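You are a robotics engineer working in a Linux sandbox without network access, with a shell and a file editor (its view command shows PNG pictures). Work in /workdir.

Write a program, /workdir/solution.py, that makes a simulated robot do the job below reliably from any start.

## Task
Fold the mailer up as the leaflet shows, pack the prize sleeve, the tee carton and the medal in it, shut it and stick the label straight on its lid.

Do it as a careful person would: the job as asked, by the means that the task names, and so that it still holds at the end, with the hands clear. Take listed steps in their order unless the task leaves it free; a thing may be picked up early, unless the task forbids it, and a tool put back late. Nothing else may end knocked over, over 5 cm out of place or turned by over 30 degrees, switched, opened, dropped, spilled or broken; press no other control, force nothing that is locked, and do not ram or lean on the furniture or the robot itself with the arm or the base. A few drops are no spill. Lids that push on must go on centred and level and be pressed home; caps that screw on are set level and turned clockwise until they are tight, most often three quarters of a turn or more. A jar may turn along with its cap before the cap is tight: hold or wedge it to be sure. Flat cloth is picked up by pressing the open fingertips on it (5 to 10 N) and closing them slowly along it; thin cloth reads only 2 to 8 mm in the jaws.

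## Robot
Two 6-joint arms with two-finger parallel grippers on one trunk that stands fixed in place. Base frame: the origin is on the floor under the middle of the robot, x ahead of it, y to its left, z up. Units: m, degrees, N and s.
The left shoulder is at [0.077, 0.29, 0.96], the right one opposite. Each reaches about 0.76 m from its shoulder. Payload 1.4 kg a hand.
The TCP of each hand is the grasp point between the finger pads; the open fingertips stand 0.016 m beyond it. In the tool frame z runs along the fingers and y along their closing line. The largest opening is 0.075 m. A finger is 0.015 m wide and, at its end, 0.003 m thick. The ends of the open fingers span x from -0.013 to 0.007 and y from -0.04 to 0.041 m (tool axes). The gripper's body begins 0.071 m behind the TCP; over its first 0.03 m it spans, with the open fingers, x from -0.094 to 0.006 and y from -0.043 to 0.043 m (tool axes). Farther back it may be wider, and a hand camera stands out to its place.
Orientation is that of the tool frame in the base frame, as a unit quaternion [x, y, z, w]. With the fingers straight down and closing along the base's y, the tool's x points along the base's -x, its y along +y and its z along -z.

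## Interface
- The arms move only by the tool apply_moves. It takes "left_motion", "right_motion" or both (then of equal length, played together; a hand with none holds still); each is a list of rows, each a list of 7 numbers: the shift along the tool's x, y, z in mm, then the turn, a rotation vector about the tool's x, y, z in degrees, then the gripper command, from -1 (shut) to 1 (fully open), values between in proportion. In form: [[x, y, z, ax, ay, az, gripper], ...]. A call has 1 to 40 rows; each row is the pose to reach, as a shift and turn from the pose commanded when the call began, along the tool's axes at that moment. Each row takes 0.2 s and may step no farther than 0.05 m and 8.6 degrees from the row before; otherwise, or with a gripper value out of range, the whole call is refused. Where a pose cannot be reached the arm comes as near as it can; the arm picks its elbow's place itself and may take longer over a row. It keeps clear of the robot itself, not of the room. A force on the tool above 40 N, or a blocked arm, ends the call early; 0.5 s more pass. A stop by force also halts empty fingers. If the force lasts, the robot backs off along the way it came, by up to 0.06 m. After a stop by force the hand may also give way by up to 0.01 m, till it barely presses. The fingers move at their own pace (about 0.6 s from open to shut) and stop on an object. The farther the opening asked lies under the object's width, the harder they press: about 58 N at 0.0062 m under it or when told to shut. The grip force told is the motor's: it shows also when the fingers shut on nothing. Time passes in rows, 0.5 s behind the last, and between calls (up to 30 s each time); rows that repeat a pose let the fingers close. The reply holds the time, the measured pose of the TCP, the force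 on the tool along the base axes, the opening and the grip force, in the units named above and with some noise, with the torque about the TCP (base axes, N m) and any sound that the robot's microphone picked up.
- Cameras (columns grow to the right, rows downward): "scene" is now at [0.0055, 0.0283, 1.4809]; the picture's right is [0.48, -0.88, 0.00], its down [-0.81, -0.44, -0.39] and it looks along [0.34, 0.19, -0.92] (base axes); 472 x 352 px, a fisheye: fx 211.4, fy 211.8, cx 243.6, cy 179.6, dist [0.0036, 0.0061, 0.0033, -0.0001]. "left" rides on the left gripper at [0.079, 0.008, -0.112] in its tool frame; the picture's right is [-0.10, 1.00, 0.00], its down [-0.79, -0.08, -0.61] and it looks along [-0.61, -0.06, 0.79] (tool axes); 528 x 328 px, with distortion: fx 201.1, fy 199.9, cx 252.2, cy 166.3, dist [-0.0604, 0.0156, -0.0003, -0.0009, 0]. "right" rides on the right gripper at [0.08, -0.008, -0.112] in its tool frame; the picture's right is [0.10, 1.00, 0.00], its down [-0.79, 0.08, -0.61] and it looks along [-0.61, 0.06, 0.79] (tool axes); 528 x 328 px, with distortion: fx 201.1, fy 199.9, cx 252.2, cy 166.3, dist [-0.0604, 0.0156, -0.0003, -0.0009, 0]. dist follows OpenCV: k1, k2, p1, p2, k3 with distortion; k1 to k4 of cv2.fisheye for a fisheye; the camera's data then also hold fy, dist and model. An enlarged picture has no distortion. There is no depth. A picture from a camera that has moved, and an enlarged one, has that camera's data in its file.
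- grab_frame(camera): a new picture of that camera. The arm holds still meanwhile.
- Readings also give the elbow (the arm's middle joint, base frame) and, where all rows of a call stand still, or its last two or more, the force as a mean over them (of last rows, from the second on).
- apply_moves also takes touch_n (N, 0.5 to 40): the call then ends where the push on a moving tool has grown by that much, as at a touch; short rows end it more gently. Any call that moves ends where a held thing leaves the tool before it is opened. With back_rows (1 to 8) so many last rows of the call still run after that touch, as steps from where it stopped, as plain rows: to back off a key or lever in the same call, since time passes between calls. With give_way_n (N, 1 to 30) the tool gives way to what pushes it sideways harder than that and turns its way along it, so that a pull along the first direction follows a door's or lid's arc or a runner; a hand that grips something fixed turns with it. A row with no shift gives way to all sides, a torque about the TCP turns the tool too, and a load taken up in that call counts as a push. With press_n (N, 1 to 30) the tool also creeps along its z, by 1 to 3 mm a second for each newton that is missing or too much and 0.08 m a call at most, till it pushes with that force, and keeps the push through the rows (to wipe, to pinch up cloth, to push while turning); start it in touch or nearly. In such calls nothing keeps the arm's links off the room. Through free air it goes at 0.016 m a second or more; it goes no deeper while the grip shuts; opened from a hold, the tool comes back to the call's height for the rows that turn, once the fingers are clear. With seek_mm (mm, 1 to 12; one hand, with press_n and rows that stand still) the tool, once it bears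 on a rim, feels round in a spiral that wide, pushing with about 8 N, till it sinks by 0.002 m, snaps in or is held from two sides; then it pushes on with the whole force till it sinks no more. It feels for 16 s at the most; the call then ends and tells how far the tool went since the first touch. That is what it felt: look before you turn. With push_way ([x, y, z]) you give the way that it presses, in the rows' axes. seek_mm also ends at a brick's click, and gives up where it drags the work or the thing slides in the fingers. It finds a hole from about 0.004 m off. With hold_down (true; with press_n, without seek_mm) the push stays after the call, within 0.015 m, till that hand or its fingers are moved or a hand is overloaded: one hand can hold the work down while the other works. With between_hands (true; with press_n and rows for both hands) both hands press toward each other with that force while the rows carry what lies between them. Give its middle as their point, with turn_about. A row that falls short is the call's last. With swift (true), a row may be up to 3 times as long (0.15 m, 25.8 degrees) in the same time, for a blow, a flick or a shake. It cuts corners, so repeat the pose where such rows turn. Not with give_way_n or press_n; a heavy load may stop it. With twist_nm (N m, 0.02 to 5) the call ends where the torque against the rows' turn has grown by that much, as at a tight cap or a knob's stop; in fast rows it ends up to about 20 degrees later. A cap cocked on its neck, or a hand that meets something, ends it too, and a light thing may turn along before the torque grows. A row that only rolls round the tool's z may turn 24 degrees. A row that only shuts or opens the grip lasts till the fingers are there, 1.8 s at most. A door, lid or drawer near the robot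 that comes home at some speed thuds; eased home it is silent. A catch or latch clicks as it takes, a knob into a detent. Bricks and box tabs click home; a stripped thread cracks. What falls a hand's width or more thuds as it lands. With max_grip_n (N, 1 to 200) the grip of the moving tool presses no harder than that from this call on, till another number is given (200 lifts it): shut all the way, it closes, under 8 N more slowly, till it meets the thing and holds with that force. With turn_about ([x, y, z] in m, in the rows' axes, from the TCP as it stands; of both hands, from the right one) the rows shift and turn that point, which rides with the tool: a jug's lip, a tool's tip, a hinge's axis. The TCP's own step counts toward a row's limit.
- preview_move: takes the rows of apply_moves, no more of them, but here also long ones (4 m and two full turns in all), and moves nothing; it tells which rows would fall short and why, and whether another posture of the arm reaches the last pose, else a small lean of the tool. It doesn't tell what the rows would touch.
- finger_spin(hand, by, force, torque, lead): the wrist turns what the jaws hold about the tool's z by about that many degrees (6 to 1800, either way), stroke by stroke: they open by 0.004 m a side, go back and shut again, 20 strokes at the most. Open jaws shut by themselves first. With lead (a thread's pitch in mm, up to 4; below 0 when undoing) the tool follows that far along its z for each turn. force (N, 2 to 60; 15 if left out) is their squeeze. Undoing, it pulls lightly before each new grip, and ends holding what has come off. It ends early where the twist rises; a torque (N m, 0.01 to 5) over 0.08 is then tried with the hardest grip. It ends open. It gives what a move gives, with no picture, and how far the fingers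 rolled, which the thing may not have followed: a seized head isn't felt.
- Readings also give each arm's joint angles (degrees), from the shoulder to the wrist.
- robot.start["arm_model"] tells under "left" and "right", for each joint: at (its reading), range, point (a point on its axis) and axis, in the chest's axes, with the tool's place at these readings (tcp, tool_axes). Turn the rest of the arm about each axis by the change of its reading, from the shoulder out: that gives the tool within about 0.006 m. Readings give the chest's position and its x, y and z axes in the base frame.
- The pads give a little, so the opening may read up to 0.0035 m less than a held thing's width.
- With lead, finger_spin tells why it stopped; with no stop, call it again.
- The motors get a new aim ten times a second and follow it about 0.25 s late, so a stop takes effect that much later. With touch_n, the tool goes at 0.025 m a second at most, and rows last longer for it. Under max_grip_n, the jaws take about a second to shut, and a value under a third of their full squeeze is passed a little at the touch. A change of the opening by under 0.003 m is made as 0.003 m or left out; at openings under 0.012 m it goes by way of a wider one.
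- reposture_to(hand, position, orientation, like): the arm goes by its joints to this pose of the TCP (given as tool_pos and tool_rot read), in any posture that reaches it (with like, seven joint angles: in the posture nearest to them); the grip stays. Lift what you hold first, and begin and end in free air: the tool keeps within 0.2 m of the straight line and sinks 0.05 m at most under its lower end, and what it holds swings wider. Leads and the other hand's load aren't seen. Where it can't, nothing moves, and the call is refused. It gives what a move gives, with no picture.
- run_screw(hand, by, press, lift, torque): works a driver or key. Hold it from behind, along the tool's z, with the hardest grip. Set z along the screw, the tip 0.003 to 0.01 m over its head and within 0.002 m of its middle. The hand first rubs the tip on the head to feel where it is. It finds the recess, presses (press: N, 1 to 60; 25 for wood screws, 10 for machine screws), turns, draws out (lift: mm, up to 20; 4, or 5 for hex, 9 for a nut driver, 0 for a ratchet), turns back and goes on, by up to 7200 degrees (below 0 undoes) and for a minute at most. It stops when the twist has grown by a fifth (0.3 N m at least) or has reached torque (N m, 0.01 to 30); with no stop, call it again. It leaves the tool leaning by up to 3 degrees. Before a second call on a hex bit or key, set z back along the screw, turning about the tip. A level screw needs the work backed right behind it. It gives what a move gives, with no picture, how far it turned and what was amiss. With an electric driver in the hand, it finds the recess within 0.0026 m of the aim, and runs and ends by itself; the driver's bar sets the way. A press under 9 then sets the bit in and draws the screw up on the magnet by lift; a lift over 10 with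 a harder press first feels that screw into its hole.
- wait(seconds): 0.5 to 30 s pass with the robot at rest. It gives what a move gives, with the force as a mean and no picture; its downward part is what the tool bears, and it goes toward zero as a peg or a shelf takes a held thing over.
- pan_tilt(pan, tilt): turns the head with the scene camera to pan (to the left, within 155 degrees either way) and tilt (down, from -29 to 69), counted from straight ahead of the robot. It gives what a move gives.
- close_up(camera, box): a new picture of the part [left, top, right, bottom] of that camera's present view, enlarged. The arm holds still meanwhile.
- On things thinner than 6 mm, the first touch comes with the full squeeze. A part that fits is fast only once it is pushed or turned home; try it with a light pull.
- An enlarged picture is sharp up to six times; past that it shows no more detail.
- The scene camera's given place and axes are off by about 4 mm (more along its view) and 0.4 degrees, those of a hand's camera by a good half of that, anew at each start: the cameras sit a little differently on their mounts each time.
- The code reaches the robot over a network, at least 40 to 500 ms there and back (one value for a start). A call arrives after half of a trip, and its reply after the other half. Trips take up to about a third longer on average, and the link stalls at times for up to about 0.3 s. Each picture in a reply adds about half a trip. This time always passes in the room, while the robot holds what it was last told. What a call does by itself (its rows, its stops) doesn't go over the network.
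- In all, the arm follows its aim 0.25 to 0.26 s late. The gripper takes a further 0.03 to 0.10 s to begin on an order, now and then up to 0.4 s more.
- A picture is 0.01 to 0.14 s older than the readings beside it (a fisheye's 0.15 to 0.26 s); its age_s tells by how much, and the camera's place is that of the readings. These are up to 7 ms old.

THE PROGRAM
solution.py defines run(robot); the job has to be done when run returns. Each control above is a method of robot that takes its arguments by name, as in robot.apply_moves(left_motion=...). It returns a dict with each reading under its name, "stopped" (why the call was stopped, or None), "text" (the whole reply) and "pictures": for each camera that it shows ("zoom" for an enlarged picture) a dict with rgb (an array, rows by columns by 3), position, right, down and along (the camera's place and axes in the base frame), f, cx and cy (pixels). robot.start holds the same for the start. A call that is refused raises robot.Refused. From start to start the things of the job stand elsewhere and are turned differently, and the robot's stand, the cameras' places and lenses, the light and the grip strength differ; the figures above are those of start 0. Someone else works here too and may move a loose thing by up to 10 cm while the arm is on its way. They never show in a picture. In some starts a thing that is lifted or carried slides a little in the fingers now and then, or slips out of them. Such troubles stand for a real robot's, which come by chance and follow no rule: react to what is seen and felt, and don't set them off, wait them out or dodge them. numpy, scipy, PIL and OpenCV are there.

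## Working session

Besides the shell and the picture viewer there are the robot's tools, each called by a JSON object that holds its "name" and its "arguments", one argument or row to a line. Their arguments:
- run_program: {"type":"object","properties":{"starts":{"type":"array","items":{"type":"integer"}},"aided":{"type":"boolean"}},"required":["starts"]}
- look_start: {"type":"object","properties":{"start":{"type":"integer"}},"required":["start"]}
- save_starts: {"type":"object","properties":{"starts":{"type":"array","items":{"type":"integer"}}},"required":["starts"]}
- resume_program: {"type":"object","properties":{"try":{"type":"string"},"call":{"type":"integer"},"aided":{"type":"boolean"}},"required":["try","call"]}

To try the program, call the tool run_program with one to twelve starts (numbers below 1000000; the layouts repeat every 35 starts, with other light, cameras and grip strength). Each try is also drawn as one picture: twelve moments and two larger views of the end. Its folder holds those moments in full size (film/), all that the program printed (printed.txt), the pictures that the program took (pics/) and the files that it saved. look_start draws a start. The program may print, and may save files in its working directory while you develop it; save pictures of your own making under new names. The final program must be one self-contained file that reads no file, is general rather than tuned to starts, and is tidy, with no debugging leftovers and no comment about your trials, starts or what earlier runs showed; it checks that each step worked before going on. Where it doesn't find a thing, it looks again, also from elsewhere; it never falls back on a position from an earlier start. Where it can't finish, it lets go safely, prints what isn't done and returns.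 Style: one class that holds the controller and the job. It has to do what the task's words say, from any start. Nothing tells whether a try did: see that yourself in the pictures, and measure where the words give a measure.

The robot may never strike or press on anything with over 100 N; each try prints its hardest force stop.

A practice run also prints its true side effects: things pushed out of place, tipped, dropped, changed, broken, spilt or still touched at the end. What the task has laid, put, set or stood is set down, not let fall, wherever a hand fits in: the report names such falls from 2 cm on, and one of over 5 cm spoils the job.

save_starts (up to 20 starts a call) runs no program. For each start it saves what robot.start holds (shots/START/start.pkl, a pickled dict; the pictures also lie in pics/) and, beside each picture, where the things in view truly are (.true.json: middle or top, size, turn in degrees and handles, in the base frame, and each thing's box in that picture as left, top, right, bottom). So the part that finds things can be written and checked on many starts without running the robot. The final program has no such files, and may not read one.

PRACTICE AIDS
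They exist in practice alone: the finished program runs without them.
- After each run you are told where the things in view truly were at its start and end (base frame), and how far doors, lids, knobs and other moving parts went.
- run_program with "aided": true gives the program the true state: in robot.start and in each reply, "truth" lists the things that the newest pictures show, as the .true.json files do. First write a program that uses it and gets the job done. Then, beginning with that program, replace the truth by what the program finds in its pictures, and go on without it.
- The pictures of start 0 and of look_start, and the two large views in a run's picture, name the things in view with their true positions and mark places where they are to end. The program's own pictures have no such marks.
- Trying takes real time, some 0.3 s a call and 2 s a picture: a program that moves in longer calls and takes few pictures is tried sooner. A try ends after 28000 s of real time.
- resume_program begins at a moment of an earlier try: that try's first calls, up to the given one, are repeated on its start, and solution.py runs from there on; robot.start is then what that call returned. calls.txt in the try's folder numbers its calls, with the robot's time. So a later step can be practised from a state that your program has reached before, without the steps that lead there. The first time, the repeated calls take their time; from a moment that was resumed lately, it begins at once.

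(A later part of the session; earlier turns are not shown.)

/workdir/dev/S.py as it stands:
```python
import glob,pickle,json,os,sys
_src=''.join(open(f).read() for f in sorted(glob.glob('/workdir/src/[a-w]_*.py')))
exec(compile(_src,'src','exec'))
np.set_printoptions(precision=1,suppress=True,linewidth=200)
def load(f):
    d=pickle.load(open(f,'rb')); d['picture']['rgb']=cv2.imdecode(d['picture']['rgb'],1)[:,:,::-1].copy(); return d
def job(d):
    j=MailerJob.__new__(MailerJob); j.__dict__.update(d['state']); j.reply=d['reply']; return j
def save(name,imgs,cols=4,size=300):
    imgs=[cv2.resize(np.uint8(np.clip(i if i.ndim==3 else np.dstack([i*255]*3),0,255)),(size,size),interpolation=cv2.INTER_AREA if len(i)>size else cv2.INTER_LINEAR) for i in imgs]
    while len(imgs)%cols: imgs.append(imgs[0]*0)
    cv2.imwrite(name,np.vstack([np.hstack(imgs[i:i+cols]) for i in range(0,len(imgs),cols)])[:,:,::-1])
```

View /tmp/a.png

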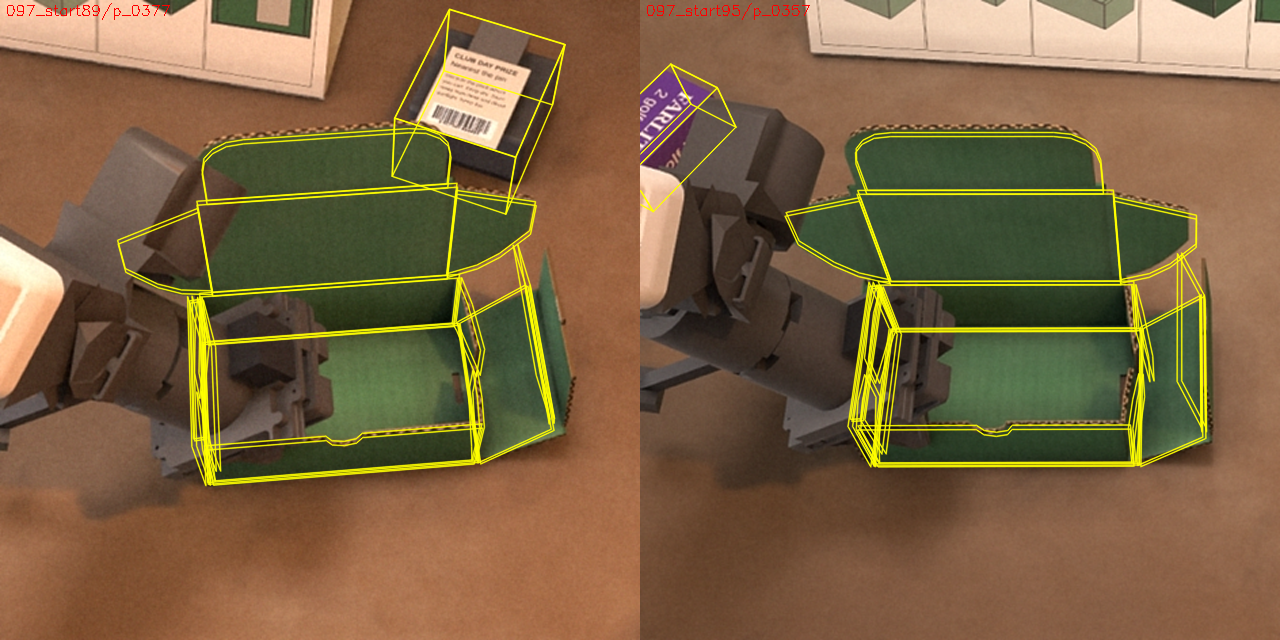

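```bash
cd /workdir && wc -l src/*.py && ls runs | tail -12 && cat src/i_steps.py
```

```text
   298 src/a_base.py
   176 src/b_vision.py
   214 src/c_poses.py
   236 src/d_control.py
    55 src/e_calib.py
    94 src/f_look.py
    98 src/g_plan.py
   174 src/h_hands.py
   364 src/i_steps.py
    22 src/x2.py
    17 src/x3.py
     3 src/x4.py
    23 src/x5.py
    89 src/z_dev.py
  1863 total
097_start73
097_start80
097_start89
097_start95
098_start103
098_start70
098_start71
098_start87
098_start90
098_start91
098_start92
098_start98
    # ------------------------------------------------------------ folding

    def angles(self, hand, panel):
        return [self.folds[crease(name, hand)] for name in chain(panel)]

    def expect(self, hand, panel, angles):
        self.folds.update(zip([crease(name, hand) for name in chain(panel)], angles))

    def pinch(self, hand, rim):
        """Press one finger on a flat panel, catch its rim with the other, and tilt the hand to bend the rim up."""
        level = pinching(rim)
        middle = level._replace(at=level.at + 37.5 * outward(rim) - Z, tip=TIP)
        self.approach(hand, shifted(level, 70 * Z))
        self.move(hand, shifted(level, 10 * Z), shifted(level, 5 * Z), middle, shifted(middle, force=down(3)),
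                  shifted(middle, force=down(rim.press)), hold=1, max_grip_n=FIRM)
        self.move(hand, shifted(middle, force=down(rim.press), width=67), hold=1)
        self.move(hand, shifted(middle, force=down(rim.press), width=0), max_grip_n=rim.squeeze)
        first = self.width(hand)
        pivot = self.where(hand, finger(rim.pinch.side, first)) * (1, 1, 0)
        for tilt in (4, 15, 30):
            self.move(hand, pinching(rim, tilt, self.width(hand), rim.press)._replace(at=pivot, width=0), swing=2.5)
            if self.width(hand) < first - 8 - 0.3 * tilt:
                break
        self.move(hand, *(pinching(rim, tilt, 75, push)._replace(at=pivot) for push in (12, 12, 0)),
                  pinching(rim, tilt / 2)._replace(at=pivot + 70 * Z))
        self.park(hand)

    def lift(self, hand, rim):
        """Get a panel that lies flat, or nearly, into the jaws; gives its fold angles there."""
        panel = rim.pinch.panel
        for count in range(7):
            rot, shift = folded(panel, self.angles(hand, panel))
            height = (rot @ ((*rim.pinch.point, 0) - 5 * outward(rim)) + shift)[2] - CARD / 2
            angles = self.angles(hand, rim.grip.panel)
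            if sum(angles) > 24:
                self.take(hand, astride(rim.grip, angles), 32, depth(rim) + 12, 30)
                return angles
            if height > max(10 - count, 6):
                self.approach(hand, scooping(rim)[0])
                self.move(hand, *scooping(rim)[1:3], step=9, hold=2)
                low = self.where(hand, finger(-rim.grip.side, 40))[2]
                self.move(hand, *scooping(rim, low)[3:], step=9, hold=1)
                self.clamp(hand, astride(rim.grip, rim.angles))
                return rim.angles
            self.pinch(hand, rim)
            self.watch({crease(panel, hand): (0, 32)})
        raise RuntimeError(f'the {crease(panel, hand)} panel would not lift')

    def bend(self, hand, grip, keys, push, dwell=0):
        self.move(hand, *bending(grip, keys, push), hold=2)
        if self.width(hand) < CARD / 3:
            raise RuntimeError(f'the {crease(grip.panel, hand)} panel slipped out of the jaws')
        if dwell:
            self.wait(dwell)

    def fold_front(self, hand='left'):
        self.hold_down(OTHER[hand], 'front')
        start = self.lift(hand, FRONT_RIM)
        self.release(OTHER[hand], 0, 0, 70)
        self.bend(hand, FRONT_RIM.grip, [np.ravel(start), [150]], 6, 20)
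        self.bend(hand, FRONT_RIM.grip, [150, 86], 2)
        for side in HANDS:
            self.expect(side, 'front ear', (86, -12))  # the side panels bend the ears back on the way
        self.carry(hand, [astride(FRONT_RIM.grip, 86)], 'ear')
        self.release(hand, 30)

    def fold_handle(self, hand='left'):
        """Bend up one back ear, as a handle for the back wall."""
        self.hold_down(OTHER[hand], 'ear')
        start = np.ravel(self.lift(hand, EAR_RIM))[-1]
        self.bend(hand, EAR_RIM.grip, [start, 112], 3, 6)
        self.bend(hand, EAR_RIM.grip, [112, 65], 1)
        self.expect(hand, 'back ear', (0, 65))
        self.release(hand)
        self.release(OTHER[hand], 0, 0, 70)

    def fold_back(self, hand='left'):
        self.stage('ear' if self.folds['back'] < 40 else 'back')
        start = self.angles(hand, 'back ear')
        self.take(hand, astride(HANDLE, start), 30)
        if start[0] < 40:
            self.bend(hand, HANDLE, [start, (35, 65)], 4)
            self.expect(hand, 'back ear', (35, 65))
            self.carry(hand, bending(HANDLE, [(35, 65), BACK_WALL_KEYS[0]], 1), 'back')
        self.bend(hand, HANDLE, BACK_WALL_KEYS if start[0] < 40 else [start] + BACK_WALL_KEYS[2:], 6, 20)
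        self.bend(hand, HANDLE, [BACK_WALL_KEYS[-1], (83, 0)], 2)
        self.expect(hand, 'back ear', (77, 15))
        self.release(hand)

    def fold_ears(self, hand):
        self.hold_down(OTHER[hand], f'{hand} ears')
        for grip, most in ((BACK_EAR, 138), (FRONT_EAR, 145)):
            start = wall, ear = np.maximum(self.angles(hand, grip.panel), (75, 2))
            if ear < 70:
                self.take(hand, astride(grip, start))
                self.bend(hand, grip, [start, (wall, 60), (wall, most)], 1, 6)
                self.bend(hand, grip, [(wall, most), (wall, 88)], 0)
                self.folds[crease(grip.panel, hand)] = 82
                self.draw_off(hand, 20, 40, 70)
        self.park(hand)
        self.release(OTHER[hand], 0, 0, 70)

    def crease_side(self, hand):
        """Break the creases of a side's outer wall and its narrow top, which is too stiff to follow otherwise."""
        self.bend(hand, SIDE_RIM.grip, [self.lift(hand, SIDE_RIM)] + SIDE_KEYS[:2], 1)
        self.bend(hand, SIDE_RIM.grip, SIDE_KEYS[1:4], 5, 4)
        self.bend(hand, SIDE_RIM.grip, SIDE_KEYS[3:], 0)
        self.expect(hand, 'inner', (29, 52, 11))
        self.release(hand, 30, 75, 10)

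    def roll_side(self, hand):
        """Stand a side wall up and roll its inner panel over the ears into the box."""
        path = raising(self.folds[f'{hand} outer'])
        self.approach(hand, path[0])
        self.move(hand, *path[1:], step=20)
        for poses in (ROLL_SIDE[:10], ROLL_SIDE[10:]):
            self.move(hand, *poses, step=10, swing=3, hold=1)
            if self.lag(hand) > 15:
                raise RuntimeError('the inner wall did not roll into the box')
        self.expect(hand, 'inner', (90, 85, 95))
        self.move(hand, *PULL_SIDE, max_grip_n=18)

    def latch_side(self, hand):
        """Work the inner panel down until its tab clicks into the floor's slot."""
        for lean in (12, 14, 16, 16):
            self.clamp(hand, DOUBLE_WALL, 9, 18)
            self.move(hand, *along(latching, [[2], [lean]], 2), hold=3)
            self.move(hand, shifted(latching(lean), width=24), shifted(DOUBLE_WALL, width=16))
            if self.clicked:
                break
        else:
            self.flaws.add(f'the {hand} inner wall was not heard to click')
        self.move(hand, shifted(DOUBLE_WALL, width=50), shifted(DOUBLE_WALL, (0, -6, 72), width=50), max_grip_n=FIRM)
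        self.park(hand)

    def fold_side(self, hand):
        holder, station = OTHER[hand], f'{hand} side'
        self.clear_way(station)
        self.take(holder, HOLD_FRONT, 40)
        self.carry(holder, [HOLD_FRONT], station)
        self.move(holder, shifted(HOLD_FRONT, force=down(HOLDING)), hold=1)
        self.folds['front'], self.clicked = 88, False
        self.watch()
        if sum(self.angles(hand, 'inner')[1:]) < 45:
            self.crease_side(hand)
        if self.folds['back'] < 86.5 and self.folds[f'{holder} outer'] < 45:  # the back ear lies flat only on an upright wall
            self.release(holder, 30)
            self.watch()
            start = self.angles(holder, 'back ear')
            self.take(holder, astride(HOLD_BACK, start), 30)
            self.bend(holder, HOLD_BACK, [start, (90, start[1])], HOLDING)
            self.folds['back'] = 90
        self.watch({f'{hand} outer': (5, 60)})
        self.roll_side(hand)
        self.latch_side(hand)

    # ------------------------------------------------------------ packing and shutting

    def seated(self, name):
        seat = np.r_[to_world(self.box, SEATS[name])[:2], self.box[2]]
        return not missing(self.view('scene', [seat * (1, 1, 0)], 110), name, seat, SEATS[name][2])

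    def pack(self, name):
        self.watch()
        if not self.seated(name):
            self.stage('packing')
            _, hand, lean, frame = self.prize_grip(name, self.find(name), [30], {**self.things, 'open box': self.box})
            path = packing(name, hand)
            self.travel(hand, path[0], load=self.pick(name, hand, lean, frame))
            self.check_grip(hand, SIZES[name][0] - 1)
            self.move(hand, *path[1:-2], step=35, hold=1)
            with suppress(RuntimeError):
                self.watch()
            self.set_down(name, hand, path[-2:], self.box, 7)
            if not self.seated(name):
                raise RuntimeError(f'the {name} is not in its place')
        self.packed.append(name)

    def fold_wing(self, hand):
        self.hold_down(OTHER[hand], f'{hand} wing')
        start = self.angles(hand, 'wing')
        self.take(hand, astride(WING, start), rise=20)
        self.bend(hand, WING, [start, (*start[:2], 146)], 1, 10)
        self.bend(hand, WING, [(*start[:2], 146), (*start[:2], 92)], 0)
        self.folds[f'{hand} wing'] = 86
        self.release(hand, 20, 32, 20)
        self.release(OTHER[hand], 0, 0, 70)

    def fold_flap(self, hand='right'):
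        self.stage('lid')
        start = self.angles(hand, 'flap')
        self.take(hand, astride(FLAP_END, start), 44, 65, 0)
        self.bend(hand, FLAP_END, [start, (88, -7, 100)], 3, 8)
        self.bend(hand, FLAP_END, [(88, -7, 100), (88, 0, 58)], 1)
        self.expect(hand, 'flap', (89, 0, 50))
        self.release(hand, 24, 75, 0)

    def shut_lid(self, hand='right'):
        """Tuck the flap in behind the front wall and press the lid home."""
        if self.folds['lid'] < 62:
            path = tucking(self.folds['lid'], self.folds['flap'])
            self.approach(hand, shifted(path[0], (70, -10, 35)))
            self.move(hand, shifted(path[0], (30, 5, 28)), shifted(path[0], (0, 4, 10)), path[0], step=12, hold=1, max_grip_n=20)
            self.move(hand, *path, hold=2)
            spot = self.where(hand, finger(-1, 32, 7))
            self.move(hand, *along(partial(on_lid, spot), [(42, 32, 5), (10, 40, 4), (0, 64, 4)], 6), hold=2)
        else:
            rot, shift = folded('lid', self.angles(hand, 'lid'))
            spot = rot @ (18, 180, -CARD / 2) + shift
            self.approach(hand, on_lid(spot + 50 * Z, 0, 64, 0))
        self.expect(hand, 'flap', (90, 90, 90))
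        for rise in (2, 5, 8, 11, 14):  # the flap springs forward off the prizes, and then the lid can sink
            self.move(hand, on_lid(spot + rise * Z, 0, 64, 1), hold=3)
            self.move(hand, on_lid((*spot[:2], max(spot[2] - 14, 57)), 0, 64, 3), step=5, hold=2)
            if self.where(hand, finger(-1, 64, 7))[2] < max(spot[2] - 7, 70):
                self.move(hand, on_lid((18, spot[1] - 6, 57), -3, 64, 12), step=5, hold=3)
                self.wait(5)
                break
        self.release(hand, 64, 20, 70)

    def close(self):
        try:
            self.shut_lid()
        finally:
            self.let_go()
            self.watch({'lid': (0, 90)})
            self.watch_lid()
        if self.folds['lid'] < 87:
            raise RuntimeError('the lid stands ajar')

    def label_seat(self):
        return np.r_[to_world(self.box, LABEL_SEAT)[:2], self.box[2]]

    def label_grip(self, hand, label):
        """The tilt and the slant at which the label is best taken from its block."""
        def merit(way):
            poses = [on_label(*way), on_label(*way, -40, 3), on_label(*way, -15, 60)]
            return min(self.ease(hand, poses, label, {'shut box': self.box})[0], 4) + (way[0] - abs(way[1])) / 10

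        return max(product((60, 50, 42, 35), (0, 15, -15, -25)), key=merit)

    def peel_label(self, hand, label):
        """Lift the label off its block by its free end; gives the slant of the jaws on it."""
        tilt, slant = self.label_grip(hand, label)
        pose = partial(on_label, tilt, slant)
        self.travel(hand, shifted(pose(-66, 25), width=30), label)
        self.move(hand, shifted(pose(-52, 3), width=30), shifted(pose(-18, 3), width=30), place=label, step=12, hold=2)
        self.move(hand, *(shifted(pose(), width=width) for width in (24, 18, 12, 8, 4, 0)), place=label, hold=3)
        self.move(hand, pose(-21, 20), pose(-15, 40), pose(-15, 70), place=label, step=6, hold=1)
        return slant

    def lay_label(self, hand='right'):
        """Lay the label on the lid, where the other hand pins it."""
        self.watch()
        if self.measure('label', self.label_seat(), base=LABEL_SEAT[2]) is not None:
            return
        label = self.find_block()
        pose = partial(on_label, LABEL_TILT, self.peel_label(hand, label))
        self.travel(hand, pose(-5, 60), self.label_seat())
        held = self.measure('label', self.label_seat(), swing=24, base=pose(-5, 60).at[2], slope=93 - LABEL_TILT)
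        if held is None and self.measure('label', label) is not None:
            raise RuntimeError('the label stayed on its block')
        askew = 0 if held is None else held[2] - self.box[2]
        with suppress(RuntimeError):
            self.watch()
        seat = self.label_seat() - (askew - np.clip(askew, -1, 1)) * Z
        self.move(hand, pose(-16, 50), pose(-16, 27), pose(-21, 13), pose(-23, 2), place=seat, step=5, hold=2)
        self.travel(OTHER[hand], shifted(HOLD_LABEL, (45, 0, 45)))
        self.move(OTHER[hand], shifted(HOLD_LABEL, 12 * Z), shifted(HOLD_LABEL), HOLD_LABEL, step=10, hold=2)
        opened = [shifted(pose(y, z), width=16, tip=finger(1, 16)) for y, z in ((-23, 2), (-23, 2), (-23, 2), (-50, 5), (-85, 20))]
        self.move(hand, *opened, place=seat, step=6)
        self.park(hand)
        self.release(OTHER[hand], 0, 0, 70)

    def press_label(self, hand='right'):
        """Dab the label down all over; wiping would drag the box along."""
        self.watch()
        label = self.measure('label', self.label_seat(), base=LABEL_SEAT[2])
        if label is None:
            raise RuntimeError('the label is not on the lid')
        spots = [Pose((x, y, LABEL_SEAT[2] - 1), facing(-90, 4), 0) for y in range(28, -29, -14) for x in (-20, 0, 20)]
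        self.travel(hand, shifted(spots[0], 40 * Z), label)
        self.check_place()
        dabs = [shifted(spot, up * Z, force=down(push)) for spot in spots for up, push in ((7, 0), (3, 0), (0, 5), (0, 5), (0, 5), (7, 0))]
        self.move(hand, *dabs, place=label, step=25)
        self.release(hand, 0, 0, 70)
        if abs(wrap(label[2] - self.box[2], 180)) > 6:
            self.flaws.add('the label sits askew')

    # ------------------------------------------------------------ the job

    def survey(self):
        self.call('pan_tilt', pan=0, tilt=60)
        self.park(*sorted(HANDS, key=lambda hand: SIDE[hand] * self.read(hand)[0][1]))
        self.leaflet = None
        self.find_table()
        self.watch()
        view = self.view('scene', outline_points(mailer_solids(self.box, {})), 35)
        self.scene_error += self.camera_error(view, view.eye, [4, 4, 6, 0.4, 0.4, 0.4])[0]
        for name in PRIZES:
            self.find(name)
        self.find_block()
        self.plan()

    def fold(self, action, goals, doubts):
        """Do a folding action unless the goals' folds have their least angles, and look at what came of it."""
        def short():
            return [name for name, least in goals.items() if self.folds[name] < least]

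        if short():
            try:
                action()
            finally:
                self.let_go()
                self.watch(doubts)
        if short():
            raise RuntimeError(f'the {" and ".join(short())} fold did not stay')

    def steps(self):
        def fold(action, least, *names, doubts=None):
            return partial(self.fold, action, dict.fromkeys(names, least), {**dict.fromkeys(names, (-15, 105)), **(doubts or {})})

        steps = {'finding the things': self.survey}
        steps.update({f'calibrating the {hand} arm': partial(self.calibrate, hand) for hand in HANDS})
        steps['folding the front wall'] = fold(self.fold_front, 72, 'front')
        steps['bending a back ear'] = fold(self.fold_handle, 45, 'left back ear')
        steps['folding the back wall'] = fold(self.fold_back, 68, 'back', doubts={'left back ear': (-20, 80)})
        for hand in HANDS:
            steps[f'folding the {hand} ears'] = fold(partial(self.fold_ears, hand), 66, f'{hand} back ear', f'{hand} front ear',
                                                     doubts={f'{hand} wing': (-10, 70)})
        for hand in HANDS:
            steps[f'folding the {hand} side wall'] = fold(partial(self.fold_side, hand), 72, f'{hand} outer', f'{hand} inner',
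                                                          doubts={f'{hand} top': (0, 95)})
        steps.update({f'packing the {name}': partial(self.pack, name) for name in PRIZES})
        steps.update({f'folding the {hand} wing': fold(partial(self.fold_wing, hand), 72, f'{hand} wing') for hand in HANDS})
        steps['folding the flap'] = fold(self.fold_flap, 24, 'flap')
        steps['shutting the lid'] = self.close
        steps['laying the label on'] = self.lay_label
        steps['pressing the label down'] = self.press_label
        return steps

    def attempt(self, step):
        """Do a step, again if it goes wrong; gives what went wrong at last, or None."""
        for _ in range(4):
            try:
                self.let_go()
                return step()
            except (RuntimeError, self.robot.Refused) as error:
                trouble = error
        self.let_go()
        return trouble

    def run(self):
        steps = self.steps()
        for index, name in enumerate(steps):
            trouble = self.attempt(steps[name])
            if trouble:
                print(f'Gave up {name}: {trouble}. Not done: {", ".join(list(steps)[index:])}.')
                return
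        print(', but '.join(['The mailer is folded, packed, shut and labelled', *self.flaws]) + '.')


def run(robot):
    MailerJob(robot).run()
```

```bash
cd /workdir && cat src/c_poses.py src/h_hands.py
```

```text
# ---------------------------------------------------------------- hand poses

TIP = (0, 0, 16)
GENTLE, FIRM = 10, 200  # N that the jaws may press with
HOLDING = 12  # N with which a hand holds the mailer down
# The tool's point `tip` lies `at` a spot and pushes there with `force`.
Pose = namedtuple('Pose', 'at rot width tip force', defaults=(TIP, (0, 0, 0)))
# Fingers astride a panel: where they end and which way they point in the flat blank, and the face of the tool's y.
Grip = namedtuple('Grip', 'panel point heading side')
# A panel's rim is pinched up off the table at one grip, with these forces, and then taken by another at these angles.
Rim = namedtuple('Rim', 'pinch press squeeze grip angles')
# A part of the work: the mailer's folds, each working hand's key poses, and the ways the other hand may hold it.
Station = namedtuple('Station', 'folds work holds', defaults=([],))


def down(newtons):
    return -newtons * Z


def finger(side, width, x=0):
    """The end of one finger, in tool axes."""
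    return x, side * width / 2, 16


def facing(camera, ahead=0, across=0):
    """Fingers down with the camera toward an azimuth, then their tips swung across the box and ahead."""
    return turn(X, ahead) @ turn(Y, across) @ turn(Z, camera) @ turn(X, 180)


def shifted(pose, by=(0, 0, 0), back=0, **changes):
    """The pose moved by an offset and drawn back along its fingers, without its push."""
    return pose._replace(**{'at': np.add(pose.at, by) - back * pose.rot[:, 2], 'force': down(0), **changes})


def placed(hand, pose, place):
    """TCP, tool axes, opening, pushing point (tool axes) and force in the world; place may be a stack."""
    place, flip = np.asarray(place, float), np.array([1, SIDE[hand], 1])
    axes = turn(Z, place[..., 2]) * (SIDE[hand], 1, 1)
    tool, tip = axes @ pose.rot * flip, pose.tip * flip
    return place * (1, 1, 0) + axes @ pose.at - tool @ tip, tool, pose.width, tip, axes @ pose.force


def along(pose_at, keys, step):
    """Poses of a family whose parameters go through the keys."""
    return [pose_at(*values) for values in [keys[0], *through(keys, step)]]


def astride(grip, angles, push=0):
    rot, shift = folded(grip.panel, angles)
    ahead, across = turn(Z, grip.heading) @ X, grip.side * Z
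    return Pose(rot @ (*grip.point, 0) + shift, rot @ np.transpose([np.cross(across, ahead), across, ahead]), 0, TIP, down(push))


def bending(grip, keys, push=0):
    """Poses that hold a panel while its fold angles go through the keys."""
    return [astride(grip, angles, push) for angles in through(keys, 6.5)]


def outward(rim):
    hinge = PANELS[rim.grip.panel][1]
    return hinge / norm(hinge)


def depth(rim):
    return np.subtract(rim.pinch.point, rim.grip.point) @ outward(rim)[:2]


def pinching(rim, tilt=0, width=75, push=0):
    """The inner finger on the panel and the outer one beyond its rim, the hand tilted about the inner one."""
    at = (*rim.pinch.point, 0) - 75 * outward(rim)
    return Pose(at, astride(rim.pinch, 88 + tilt).rot, width, finger(rim.pinch.side, width), down(push))


def scooping(rim, low=3):
    """Poses that set one finger on the table before a lifted rim, slip it under at that height, and lift the panel."""
    edge, held = (*rim.grip.point, 0) + depth(rim) * outward(rim), shifted(astride(rim.grip, rim.angles), width=40)
    keys = [(15, 45, 38, 0), (6, 12, 35, 0), (4, 3, 35, 1.5), (3, low + 1.5, 35, 0), (-9, low + 2, 35, 0), (-25, low + 7, 35, 0)]
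    return [Pose(edge + out * outward(rim) + up * Z, astride(rim.grip, angle).rot, 40, finger(-rim.grip.side, 40), down(push))
            for out, up, angle, push in keys] + [shifted(held, back=depth(rim) - 25), held]


def lifting(rim):
    return [pinching(rim), pinching(rim, 0, push=rim.press), pinching(rim, 30, push=rim.press), *scooping(rim)[::2], scooping(rim)[-1]]


def straddling(lean):
    """One finger inside a side wall and one outside."""
    return turn(Y, lean) @ facing(-90, 28)


def behind_side(angle):
    """The upper finger behind the outer wall, just under its top."""
    rot, shift = folded('outer', angle)
    width, push = angle / 3, angle / 50 - 0.6
    return Pose(rot @ (132, -4, -5) + shift, straddling(54), width, finger(1, width), rot @ Z * push)


def raising(angle=45):
    """Poses that stand a side wall up from this angle."""
    path = along(behind_side, [[np.clip(angle - 12, 13, 38)], [90]], 6)
    return [shifted(path[0], (55, 0, 60)), shifted(path[0], (35, 0, 10)), *path, shifted(path[-1], 17 * Z)]


def over_side(x, z, lean, inward, push):
    """The outer finger keeps the wall upright while the inner one rolls the panel down into the box."""
    width = (86 - x) / cos(lean)
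    return Pose((x, -4, z), straddling(lean), width, finger(1, width), (-inward, 0, -push))


def latching(lean):
    """The jaws on a double wall, leaning so that they shear its inner panel down."""
    inner = finger(1, (9 + 38 * sin(lean)) / cos(lean))
    return Pose((75.5, -2, 14), straddling(-lean), 0, inner, (1, 0, -min(0.75 * lean, 8)))


def on_flap(lid, flap, reach, ahead, width, flap_moment, lid_moment, push):
    """One finger on the flap's outer face, bending both creases by moments in N cm; the other behind the lid."""
    rot, shift = folded('flap', (90.8, lid, flap))
    lever = rot @ (0, reach, -1.4)
    at = rot @ PANELS['flap'][1] + shift + lever + 18 * X
    levers = np.cross(X, [lever, at - (0, 49, 58.7)])[:, 1:] / 10
    force = np.r_[0, np.linalg.solve(levers, (flap_moment, lid_moment))] + down(push)
    return Pose(at, facing(0, ahead, 40), width, finger(1, width, 7), force)


def tucking(lid, flap):
    """Poses that curl the flap under the lid from these angles on, and lower it behind the front wall."""
    keys = [(14, 62, 33, 8, 52, 6, 11, 0), (17, 88, 32, 0, 48, 11, 15, 0), (17, 97, 32, 0, 35, 12, 15, 0),
            (21, 125, 32, 0, 25, 10, 20, 0), (33, 135, 33, 10, 23, 6, 25, 0), (52, 135, 34, 26, 25, 0, 0, 4.5),
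            (72, 128, 36, 42, 32, 0, 0, 5.5)]
    ahead = [key for key in keys if key[0] > lid - 25 and key[1] > min(flap + 5, 120)]
    return along(on_flap, [(lid, flap, 33, 15 + lid / 5, 56, 0, 0, 0)] + ahead, 4)


def on_lid(at, ahead, width, push):
    """The hind finger on top of the lid."""
    return Pose(at, facing(0, ahead, 40), width, finger(-1, width, 7), down(push))


def on_prize(name, lean=30):
    return Pose((27 if name == 'sleeve' else 8) * Z, facing(-90, lean), 0)


def packing(name, hand):
    """Poses that take a prize from beside the box, in front of the wing, to its seat."""
    pose, (x, y, z) = on_prize(name), SEATS[name] * np.array([SIDE[hand], 1, 1])
    return [shifted(pose, by) for by in [(215, -25, 35), (150, -25, 76), (x, -25, 76), (x, y, 72), (x, y, z)]]


def on_label(tilt, across, y=-23, z=0):
    """The jaws on the label's free end, in the label's frame."""
    return Pose((0, y, SIZES['block'][2] + 1 + z), facing(0, tilt, across), 0)


ROBOT = (0, 0, -90)
PARKED = Pose((450, 225, 220), facing(-90), 75)
SEATS = {'sleeve': (-30, 8, CARD), 'tee carton': (26, 7, CARD), 'medal': (24, 7, CARD + 18)}
LABEL_SEAT, LABEL_TILT = np.array([18, 6, 60]), 60

FRONT_RIM = Rim(Grip('front', (35, -111), 105, -1), 20, 15, Grip('front', (-32, -81), 112, -1), 35)
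EAR_RIM = Rim(Grip('back ear', (129, 72), 170, 1), 15, 9, Grip('back ear', (104, 74), 188, 1), 40)
SIDE_RIM = Rim(Grip('inner', (206, -22), 160, 1), 18, 13, Grip('top', (141, -25), 153, 1), (31, 4))
HANDLE = Grip('back ear', (110, 78.5), 218, 1)
BACK_EAR = Grip('back ear', (112.5, 83), 211.5, 1)
FRONT_EAR = Grip('front ear', (109, -82), 83, 1)
WING = Grip('wing', (105, 159), 230, 1)
FLAP_END = Grip('flap', (25, 228.6), 225, 1)

BACK_WALL_KEYS = [(50, 65), (85, 25), (105, 0), (146, 0)]
SIDE_KEYS = [(92, 8), (45, 10), (16, 60), (4, 104), (34, 58)]
HOLD_FRONT = astride(Grip('front', (41, -85), 126, -1), 88)
HOLD_BACK = Grip('back ear', (108, 81), 226, 1)
HOLD_SIDE = Pose((80, -27, 42), facing(-90, 30), 0)
HOLD_FLAT = [[Pose((x, 0, 0), facing(*way), 0)] for x in (135, 165, 120)
             for way in [(0, 0, 30), (-45, 20, 25), (-90, 30, 15), (-90, 10, 10), (-60, 40, 15), (-75, 45, 5)]]
HOLD_TRAY = Pose((64, -25, 63), facing(-90, 0, 68), 0)
BESIDE_LID = Pose((120, -35, 45), facing(0, 0, 45), 75)
HOLD_LABEL = Pose((-10, 22, 57), facing(0, 0, 40), 0, (7, 0, 16), down(7))

ROLL_SIDE = along(over_side, [(62, 80, 52, 1.5, 0), (58, 70, 48, 2, 2), (57, 56, 38, 2, 5), (58, 44, 22, 1.5, 5),
                              (57, 30, 8, 1, 3.5), (54, 13, 0, 0.5, 2)], 3.5)
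PULL_SIDE = [Pose((86, -2, 14), straddling(-1), width, finger(-1, width)) for width in (28, 22, 16, 10)]
DOUBLE_WALL = Pose((80, -2, 14), straddling(-1), 0)


def stations():
    def held(grip, *keys):
        return [astride(grip, angles) for angles in [keys[0], *through(keys, 42)]]

    walls = {'front': 88, 'back': 85}
    tray = dict(walls, **{f'{hand} {panel}': 90 for hand in HANDS for panel in chain('inner')})
    handle = lifting(EAR_RIM) + held(EAR_RIM.grip, 40, 110) + held(HANDLE, (0, 65), (35, 65))
    ears = held(BACK_EAR, (76, 2), (76, 138)) + held(FRONT_EAR, (86, 2), (86, 145))
    ears.append(shifted(ears[0], back=32))
    side = lifting(SIDE_RIM) + [shifted(pinching(SIDE_RIM), (0, -38, 6))]  # the last as its push bends the command
    side += held(SIDE_RIM.grip, *SIDE_KEYS) + raising()[1::5] + [latching(8)]
    flap = held(FLAP_END, (88, 0, 0), (88, -7, 85)) + [shifted(astride(FLAP_END, (88, 0, 55)), back=75)]
    wing = held(WING, (88, 0, 0), (88, 0, 146)) + [shifted(astride(WING, (88, 0, angle)), 20 * Z, 32) for angle in (0, 90)]
    label = [shifted(on_label(LABEL_TILT, slant), LABEL_SEAT * (1, 1, 0)) for slant in (-20, 15)]
    return {
        'front': Station({}, {'left': lifting(FRONT_RIM) + held(FRONT_RIM.grip, 35, 150)}, HOLD_FLAT),
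        'ear': Station({'front': 88}, {'left': handle}, HOLD_FLAT),
        'back': Station({'front': 88, 'back': 40}, {'left': held(HANDLE, *BACK_WALL_KEYS, (83, 0))}),
        **{f'{hand} ears': Station(walls, {hand: ears}, HOLD_FLAT) for hand in HANDS},
        **{f'{hand} side': Station(walls, {hand: side}, [[HOLD_FRONT, astride(HOLD_BACK, (85, 82))]]) for hand in HANDS},
        'packing': Station(tray, {hand: packing('sleeve', hand) + [HOLD_SIDE] for hand in HANDS}),
        **{f'{hand} wing': Station(tray, {hand: wing}, [[HOLD_TRAY]]) for hand in HANDS},
        'lid': Station(tray, {'left': [HOLD_LABEL], 'right': flap + tucking(0, 50)[::-8] + label}),
    }


STATIONS = stations()


    # ------------------------------------------------------------ taking and letting go

    def check_place(self):
        view = self.view('scene', outline_points(mailer_solids(self.box, self.folds)), 45, 2)
        astray = (colour_map(view, 'mailer') - render(view, mailer_solids(self.box, self.folds), 1)) * view.seen
        if cv2.erode(np.uint8(astray > 0.5), disc(view, 6)).sum() > 40:
            raise RuntimeError('the mailer was moved')

    def approach(self, hand, pose):
        """Bring a hand near the mailer, and see that the mailer has stayed where it was meanwhile."""
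        self.travel(hand, pose)
        self.check_place()

    def clamp(self, hand, pose, thickness=CARD, newtons=FIRM, place=None):
        """Shut the jaws at a pose, on something of that thickness."""
        self.move(hand, pose, place=place, step=8, hold=2 if newtons > 50 else 5, max_grip_n=newtons)
        self.check_grip(hand, thickness)

    def check_grip(self, hand, thickness=CARD):
        if abs(self.width(hand) - thickness) > 1.7 + thickness / 15:
            raise RuntimeError(f'the {hand} hand holds {self.width(hand):.1f} mm instead of {thickness} mm')

    def take(self, hand, pose, opening=36, back=32, rise=45, **grip):
        ready = shifted(pose, back=back, width=opening)
        self.approach(hand, shifted(ready, rise * Z))
        self.move(hand, ready, shifted(pose, width=opening), step=20, hold=1)
        self.clamp(hand, pose, **grip)

    def draw_off(self, hand, opening=24, back=32, rise=50):
        """Stop pushing, open the jaws where they are and draw them back."""
        tcp, tool, width, tip, _ = self.aim[hand]
        opening, off = max(opening, width), tcp - back * tool[:, 2]
        keys = [(tcp, width), (tcp, opening), (tcp, opening), (off + 0.35 * rise * Z, opening), (off + rise * Z, opening)]
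        self.send(self.rows_for({hand: [(at, tool, jaws, tip, np.zeros(3)) for at, jaws in keys]}, 25, 8))

    def release(self, hand, *way):
        self.draw_off(hand, *way)
        self.park(hand)

    def let_go(self):
        """Free both hands from whatever they are at, first the one that is not holding the work."""
        for hand in sorted(HANDS, key=lambda hand: norm(self.aim[hand][4])) * 3:
            if norm(self.actual(hand)[0] - placed(hand, PARKED, ROBOT)[0]) > 20:
                self.aim[hand] = (*self.actual(hand), self.width(hand), self.aim[hand][3], np.zeros(3))
                with suppress(RuntimeError, self.robot.Refused):
                    self.release(hand, min(self.width(hand) + 20, 75))

    def hold_down(self, hand, station):
        """Bring the mailer to a station and press it on the table by this hand's side."""
        self.stage(station)
        pose, = self.best_hold(station, self.box, self.things)
        self.approach(hand, shifted(pose, 70 * Z))
        self.move(hand, shifted(pose, 10 * Z), shifted(pose, 5 * Z), pose, shifted(pose, force=down(3)),
                  shifted(pose, force=down(HOLDING)))

    # ------------------------------------------------------------ moving the mailer and the prizes

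    def push(self, places):
        """Slide the flat blank through these places under the fingertips of both hands."""
        middles, swings = to_world(places, 15 * Y), places[:, 2] - (places[0, 2] + places[-1, 2]) / 2
        frames, aims = np.c_[middles[:, :2], swings - 90], {}
        for hand in HANDS:
            options = [Pose(100 * X, facing(camera, ahead, 15), 0) for camera in (-50, -90) for ahead in (10, -5, 25)]
            pose = max(options, key=lambda pose: self.ease(hand, [pose], frames, self.things).min())
            self.travel(hand, shifted(pose, 70 * Z), frames[0])
            path = [placed(hand, pose, frame) for frame in frames]
            steps = np.diff([aim[0] for aim in path], axis=0)
            pushes = [(*aim[:4], down(5) + 3 * step / (norm(step) + 1)) for aim, step in zip(path[1:], steps)]
            landing = [shifted(pose, height * Z) for height in (70, 40, 15, 8, 3, 0)] + [shifted(pose, force=down(5))] * 2
            aims[hand] = [placed(hand, pose, frames[0]) for pose in landing] + pushes + pushes[-1:] \
                + [placed(hand, pose, frames[-1]) for pose in landing[::-1]]
        self.check_place()
        self.send(self.rows_for(aims, 31, 8))
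        self.park(*HANDS)

    def carry(self, hand, poses, station):
        """Slide the mailer to a station by a panel in the jaws, while the hand goes through the poses."""
        places = self.way(self.box, self.stations[station], self.folds)
        count, thickness = max(len(places), len(poses)), self.width(hand)
        aims = [placed(hand, poses[(i + 1) * (len(poses) - 1) // count], places[(i + 1) * (len(places) - 1) // count]) for i in range(count)]
        self.send(self.rows_for({hand: aims}, 14, 5), hold=2)
        self.box = self.stations[station].copy()
        self.check_grip(hand, max(thickness, CARD))

    def at_station(self, station):
        here, there = self.fitness(station, [self.box, self.stations[station]])
        far = self.apart(self.box, self.stations[station])
        return far < 12 or (far < 45 and here > there - 3.5)

    def stage(self, station):
        """Bring the mailer to a station, with the prizes out of the way."""
        self.clear_way(station)
        for _ in range(12):
            if self.at_station(station):
                return
            places = self.way(self.box, self.stations[station], self.folds)
            if self.folds['front'] < 45:
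                places = places[:len(places) // int(np.ptp(places[:, 2]) // 50 + 1) + 1]
                self.push(places + (places - places[0]) / 4)  # the blank trails the fingers
                self.box = places[-1]
            else:
                pose, thickness, newtons = (HOLD_SIDE, 9, 20) if self.folds['right inner'] > 60 else (HOLD_FRONT, CARD, FIRM)
                hand = max(HANDS, key=lambda hand: self.ease(hand, [pose], places, self.things).min())
                self.take(hand, pose, 46 - 2 * thickness, thickness=thickness, newtons=newtons)
                self.carry(hand, [pose], station)
                self.release(hand, 26, 25, 60)
            self.watch()
        raise RuntimeError('the mailer could not be slid into place')

    def prize_grip(self, name, place, leans, things):
        """The easiest way to take a prize at a place: its ease, the hand, the lean and the prize's frame."""
        frames = np.add(place, np.outer(range(0, 360, 90 if name == 'medal' else 180), Z))
        things, ways = {other: at for other, at in things.items() if other != name}, []
        for hand, lean in product(HANDS, leans):
            pose = shifted(on_prize(name, lean), width=SIZES[name][0] + 24)
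            ease = self.ease(hand, [pose, shifted(pose, 25 * Z, 52)], frames, things)
            ways.append((ease.max() - abs(lean - 30) / 30 - SIDE[hand] * place[1] / 1000, hand, lean, frames[ease.argmax()]))
        return max(ways, key=lambda way: way[0])

    def pick(self, name, hand, lean, frame):
        """Lift a prize a little, or out of the box; gives its outline in tool axes."""
        pose = on_prize(name, lean)
        ready = shifted(pose, width=SIZES[name][0] + 24)
        self.travel(hand, shifted(ready, 25 * Z, 52), frame)
        seen = self.measure(name, frame, hand)
        if seen is not None and norm(seen[:2] - frame[:2]) < 14:
            frame = np.r_[(frame[:2] + seen[:2]) / 2, frame[2]]
        elif seen is not None or missing(self.view('scene', [frame * (1, 1, 0)], 90), name, frame):
            raise RuntimeError(f'the {name} was moved')
        self.move(hand, shifted(ready, 30 * Z), ready, place=frame, step=15, hold=1, touch_n=12)
        self.clamp(hand, pose, SIZES[name][0] - 1, GENTLE, frame)
        self.move(hand, shifted(pose, (25 if norm(frame[:2] - self.box[:2]) > 110 else 76) * Z), place=frame)
        del self.things[name]
        tcp, tool = placed(hand, pose, frame)[:2]
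        return (outline_points(thing_solids(name, frame), 30) * (1, 1, 0) - tcp) @ tool

    def set_down(self, name, hand, poses, place, slack):
        """Take a prize through the poses, set it down at the last one and let go."""
        self.move(hand, *poses[:-1], shifted(poses[-1], 4 * Z), place=place, step=10, hold=1)
        self.check_grip(hand, SIZES[name][0] - 1)
        self.move(hand, shifted(poses[-1], force=down(1.5)), place=place, hold=2)
        self.release(hand, self.width(hand) + slack, 15, 80)

    def shift(self, name, used):
        """Put a prize on a free spot, from which it is easily packed."""
        _, hand, lean, frame = self.prize_grip(name, self.find(name), (30, 15, 45, 0, 58), self.things)
        view = self.overview()
        bare = distance_transform_edt(colour_map(view, 'table') * view.seen + render(view, thing_solids(name, frame), 1) > 0.5)
        spots = np.array(list(product(range(240, 640, 20), range(-560, 561, 20), (-120, -90, -60))), float)
        spots = spots[sample(view, bare, spots) * view.pitch > 55]
        things = {other: at for other, at in self.things.items() if other != name}
        poses = [shifted(on_prize(name, angle), by, width=75) for angle in (lean, 30) for by in (0, (0, -20, 65))]
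        gaps = np.array([np.min(cuboid_distance(spot, SIZES[name], used[:, :3]) - used[:, 3]) for spot in spots])
        gaps = np.minimum(gaps - 10, self.room(spots * (1, 1, 0), things) - 65)
        ease = np.minimum(self.ease(hand, poses, spots, dict(things, **{'open box': self.stations['packing']})), gaps / 2)
        spot = spots[np.argmax(ease - self.apart(spots, frame) / 200)]
        self.travel(hand, shifted(on_prize(name, lean), 25 * Z), spot, self.pick(name, hand, lean, frame))
        self.things[name] = spot
        self.set_down(name, hand, [on_prize(name, lean)], spot, 20)

    def clear_way(self, station):
        """Move those prizes that lie where the work goes on from this station, or that are awkward to pack."""
        loose = [name for name in PRIZES if name not in self.packed]
        view = self.overview()
        for name in loose:
            if name not in self.things or missing(view, name, self.things[name]):
                self.find(name)
        used = self.used_space(station)
        for name in sorted(loose, key=lambda name: self.things[name][0]):
            place, things = self.things[name], {**self.things, 'open box': self.stations['packing']}
            if np.min(cuboid_distance(place, SIZES[name], used[:, :3]) - used[:, 3]) < (10 if station == 'front' else 0) \
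                    or self.prize_grip(name, place, [30], things)[0] < 2:
                self.shift(name, used)
```

```bash
cd /workdir && ls runs/098_start92/ | tr '\n' ' ' | tail -c 900; echo; cat dev/show.py; cat dev/mk
```

```text
l p_0195.pkl p_0205.pkl p_0206.pkl p_0208.pkl p_0214.pkl p_0216.pkl p_0219.pkl p_0227.pkl p_0237.pkl p_0238.pkl p_0240.pkl p_0245.pkl p_0247.pkl p_0256.pkl p_0258.pkl p_0270.pkl p_0272.pkl p_0276.pkl p_0278.pkl p_0290.pkl p_0291.pkl p_0293.pkl p_0298.pkl p_0300.pkl p_0309.pkl p_0311.pkl p_0321.pkl p_0323.pkl p_0336.pkl p_0337.pkl p_0338.pkl p_0339.pkl p_0340.pkl p_0343.pkl p_0349.pkl p_0354.pkl p_0355.pkl p_0356.pkl p_0357.pkl p_0359.pkl p_0365.pkl p_0366.pkl p_0369.pkl p_0375.pkl p_0380.pkl p_0381.pkl p_0382.pkl p_0383.pkl p_0384.pkl p_0386.pkl p_0392.pkl p_0397.pkl p_0398.pkl p_0401.pkl p_0404.pkl p_0414.pkl p_0415.pkl p_0417.pkl p_0420.pkl p_0430.pkl p_0431.pkl p_0433.pkl p_0441.pkl p_0443.pkl p_0460.pkl p_0463.pkl p_0465.pkl p_0467.pkl p_0477.pkl p_0479.pkl p_0481.pkl p_0483.pkl p_0493.pkl p_0495.pkl p_0497.pkl p_0499.pkl p_0509.pkl p_0511.pkl p_0513.pkl pics printed.txt solution.py 
# show.py file... : pictures with the believed shapes drawn in
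import sys; sys.path.insert(0,'/workdir/dev')
from S import *
def draw(f,extra=None,scale=None):
    d=load(f); j=job(d); cam=j.camera(d['source'],d['picture']); im=d['picture']['rgb']; s=scale or 640/max(im.shape); im=cv2.resize(im,None,fx=s,fy=s,interpolation=cv2.INTER_CUBIC)
    solids=(mailer_solids(j.box,j.folds) if j.box is not None else [])+[x for n,p in j.things.items() for x in thing_solids(n,p)]
    for solid in ([] if os.environ.get('BARE') else extra(j,d) if extra else solids):
        for face,pr in solid:
            if pr and ((face+TABLE)/1000-cam['position']).dot(cam['along']).min()>0.02: cv2.polylines(im,[np.int32(((project(cam,face)+.5)*s-.5)*8)],True,(255,255,0),1,cv2.LINE_AA,3)
    cv2.putText(im,f[-22:-4],(5,15),0,.5,(255,0,0)); return im
def sheet(I,cols=2,name='/tmp/a.png'):
    h=max(i.shape[0] for i in I); w=max(i.shape[1] for i in I); I=[np.pad(i,((0,h-i.shape[0]),(0,w-i.shape[1]),(0,0))) for i in I]; cols=min(cols,len(I))
    while len(I)%cols: I.append(I[0]*0)
    cv2.imwrite(name,np.vstack([np.hstack(I[i:i+cols]) for i in range(0,len(I),cols)])[:,:,::-1])
if __name__=='__main__': sheet([draw(f) for f in sys.argv[1:]])
#!/usr/bin/env python3
# usage: mk [stop=N] [tries=N] [from=RUN_START:CALL[:STOP[:tag]],...] [x=file]
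import sys,glob,os,pickle,zlib,base64
a=dict(x.split('=') for x in sys.argv[1:])
s=''.join(open(f).read() for f in sorted(glob.glob('/workdir/src/[a-w]_*.py')))+open('/workdir/src/z_dev.py').read()
if 'x' in a: s+=open('/workdir/src/'+a['x']).read()
s+=f"def run(robot):\n    j = Dev(robot)\n    j.STOP, j.TRIES = {a.get('stop',99)}, {a.get('tries',99)}\n"
un=lambda f:pickle.loads(zlib.decompress(base64.b64decode(open(f).read())))
for item in a['from'].split(',') if 'from' in a else []:
    r,c,stop,tag=(item.split(':')+['',''])[:4]; c=int(c); d='/workdir/runs/'+(r if os.path.isdir('/workdir/runs/'+r) else r.replace('_','_start'))
    f=[f for f in sorted(glob.glob(d+'/ck_*.b64')) if int(f[-8:-4])<=c][-1]; st=un(f)
    if int(f[-8:-4])!=c: st.update(pickle.load(open(f'{d}/p_{c:04d}.pkl','rb'))['state'])
    t=[float(l.split()[1]) for l in open(d+'/calls.txt') if l.split()[0]==str(c)][0]
    s+=f"    if abs(robot.start['time_s'] - {t}) < 0.6:\n        j.restore({base64.b64encode(zlib.compress(pickle.dumps(st)))!r}); j.STOP = {stop or 'j.STOP'}; Dev.TAG = {tag!r}\n"
if 'from' in a: s+="    assert j.n or robot.start['time_s'] < 1, robot.start['time_s']\n"
s+="    j.run()\n"
open('/workdir/solution.py','w').write(s); compile(s,'s','exec')
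```

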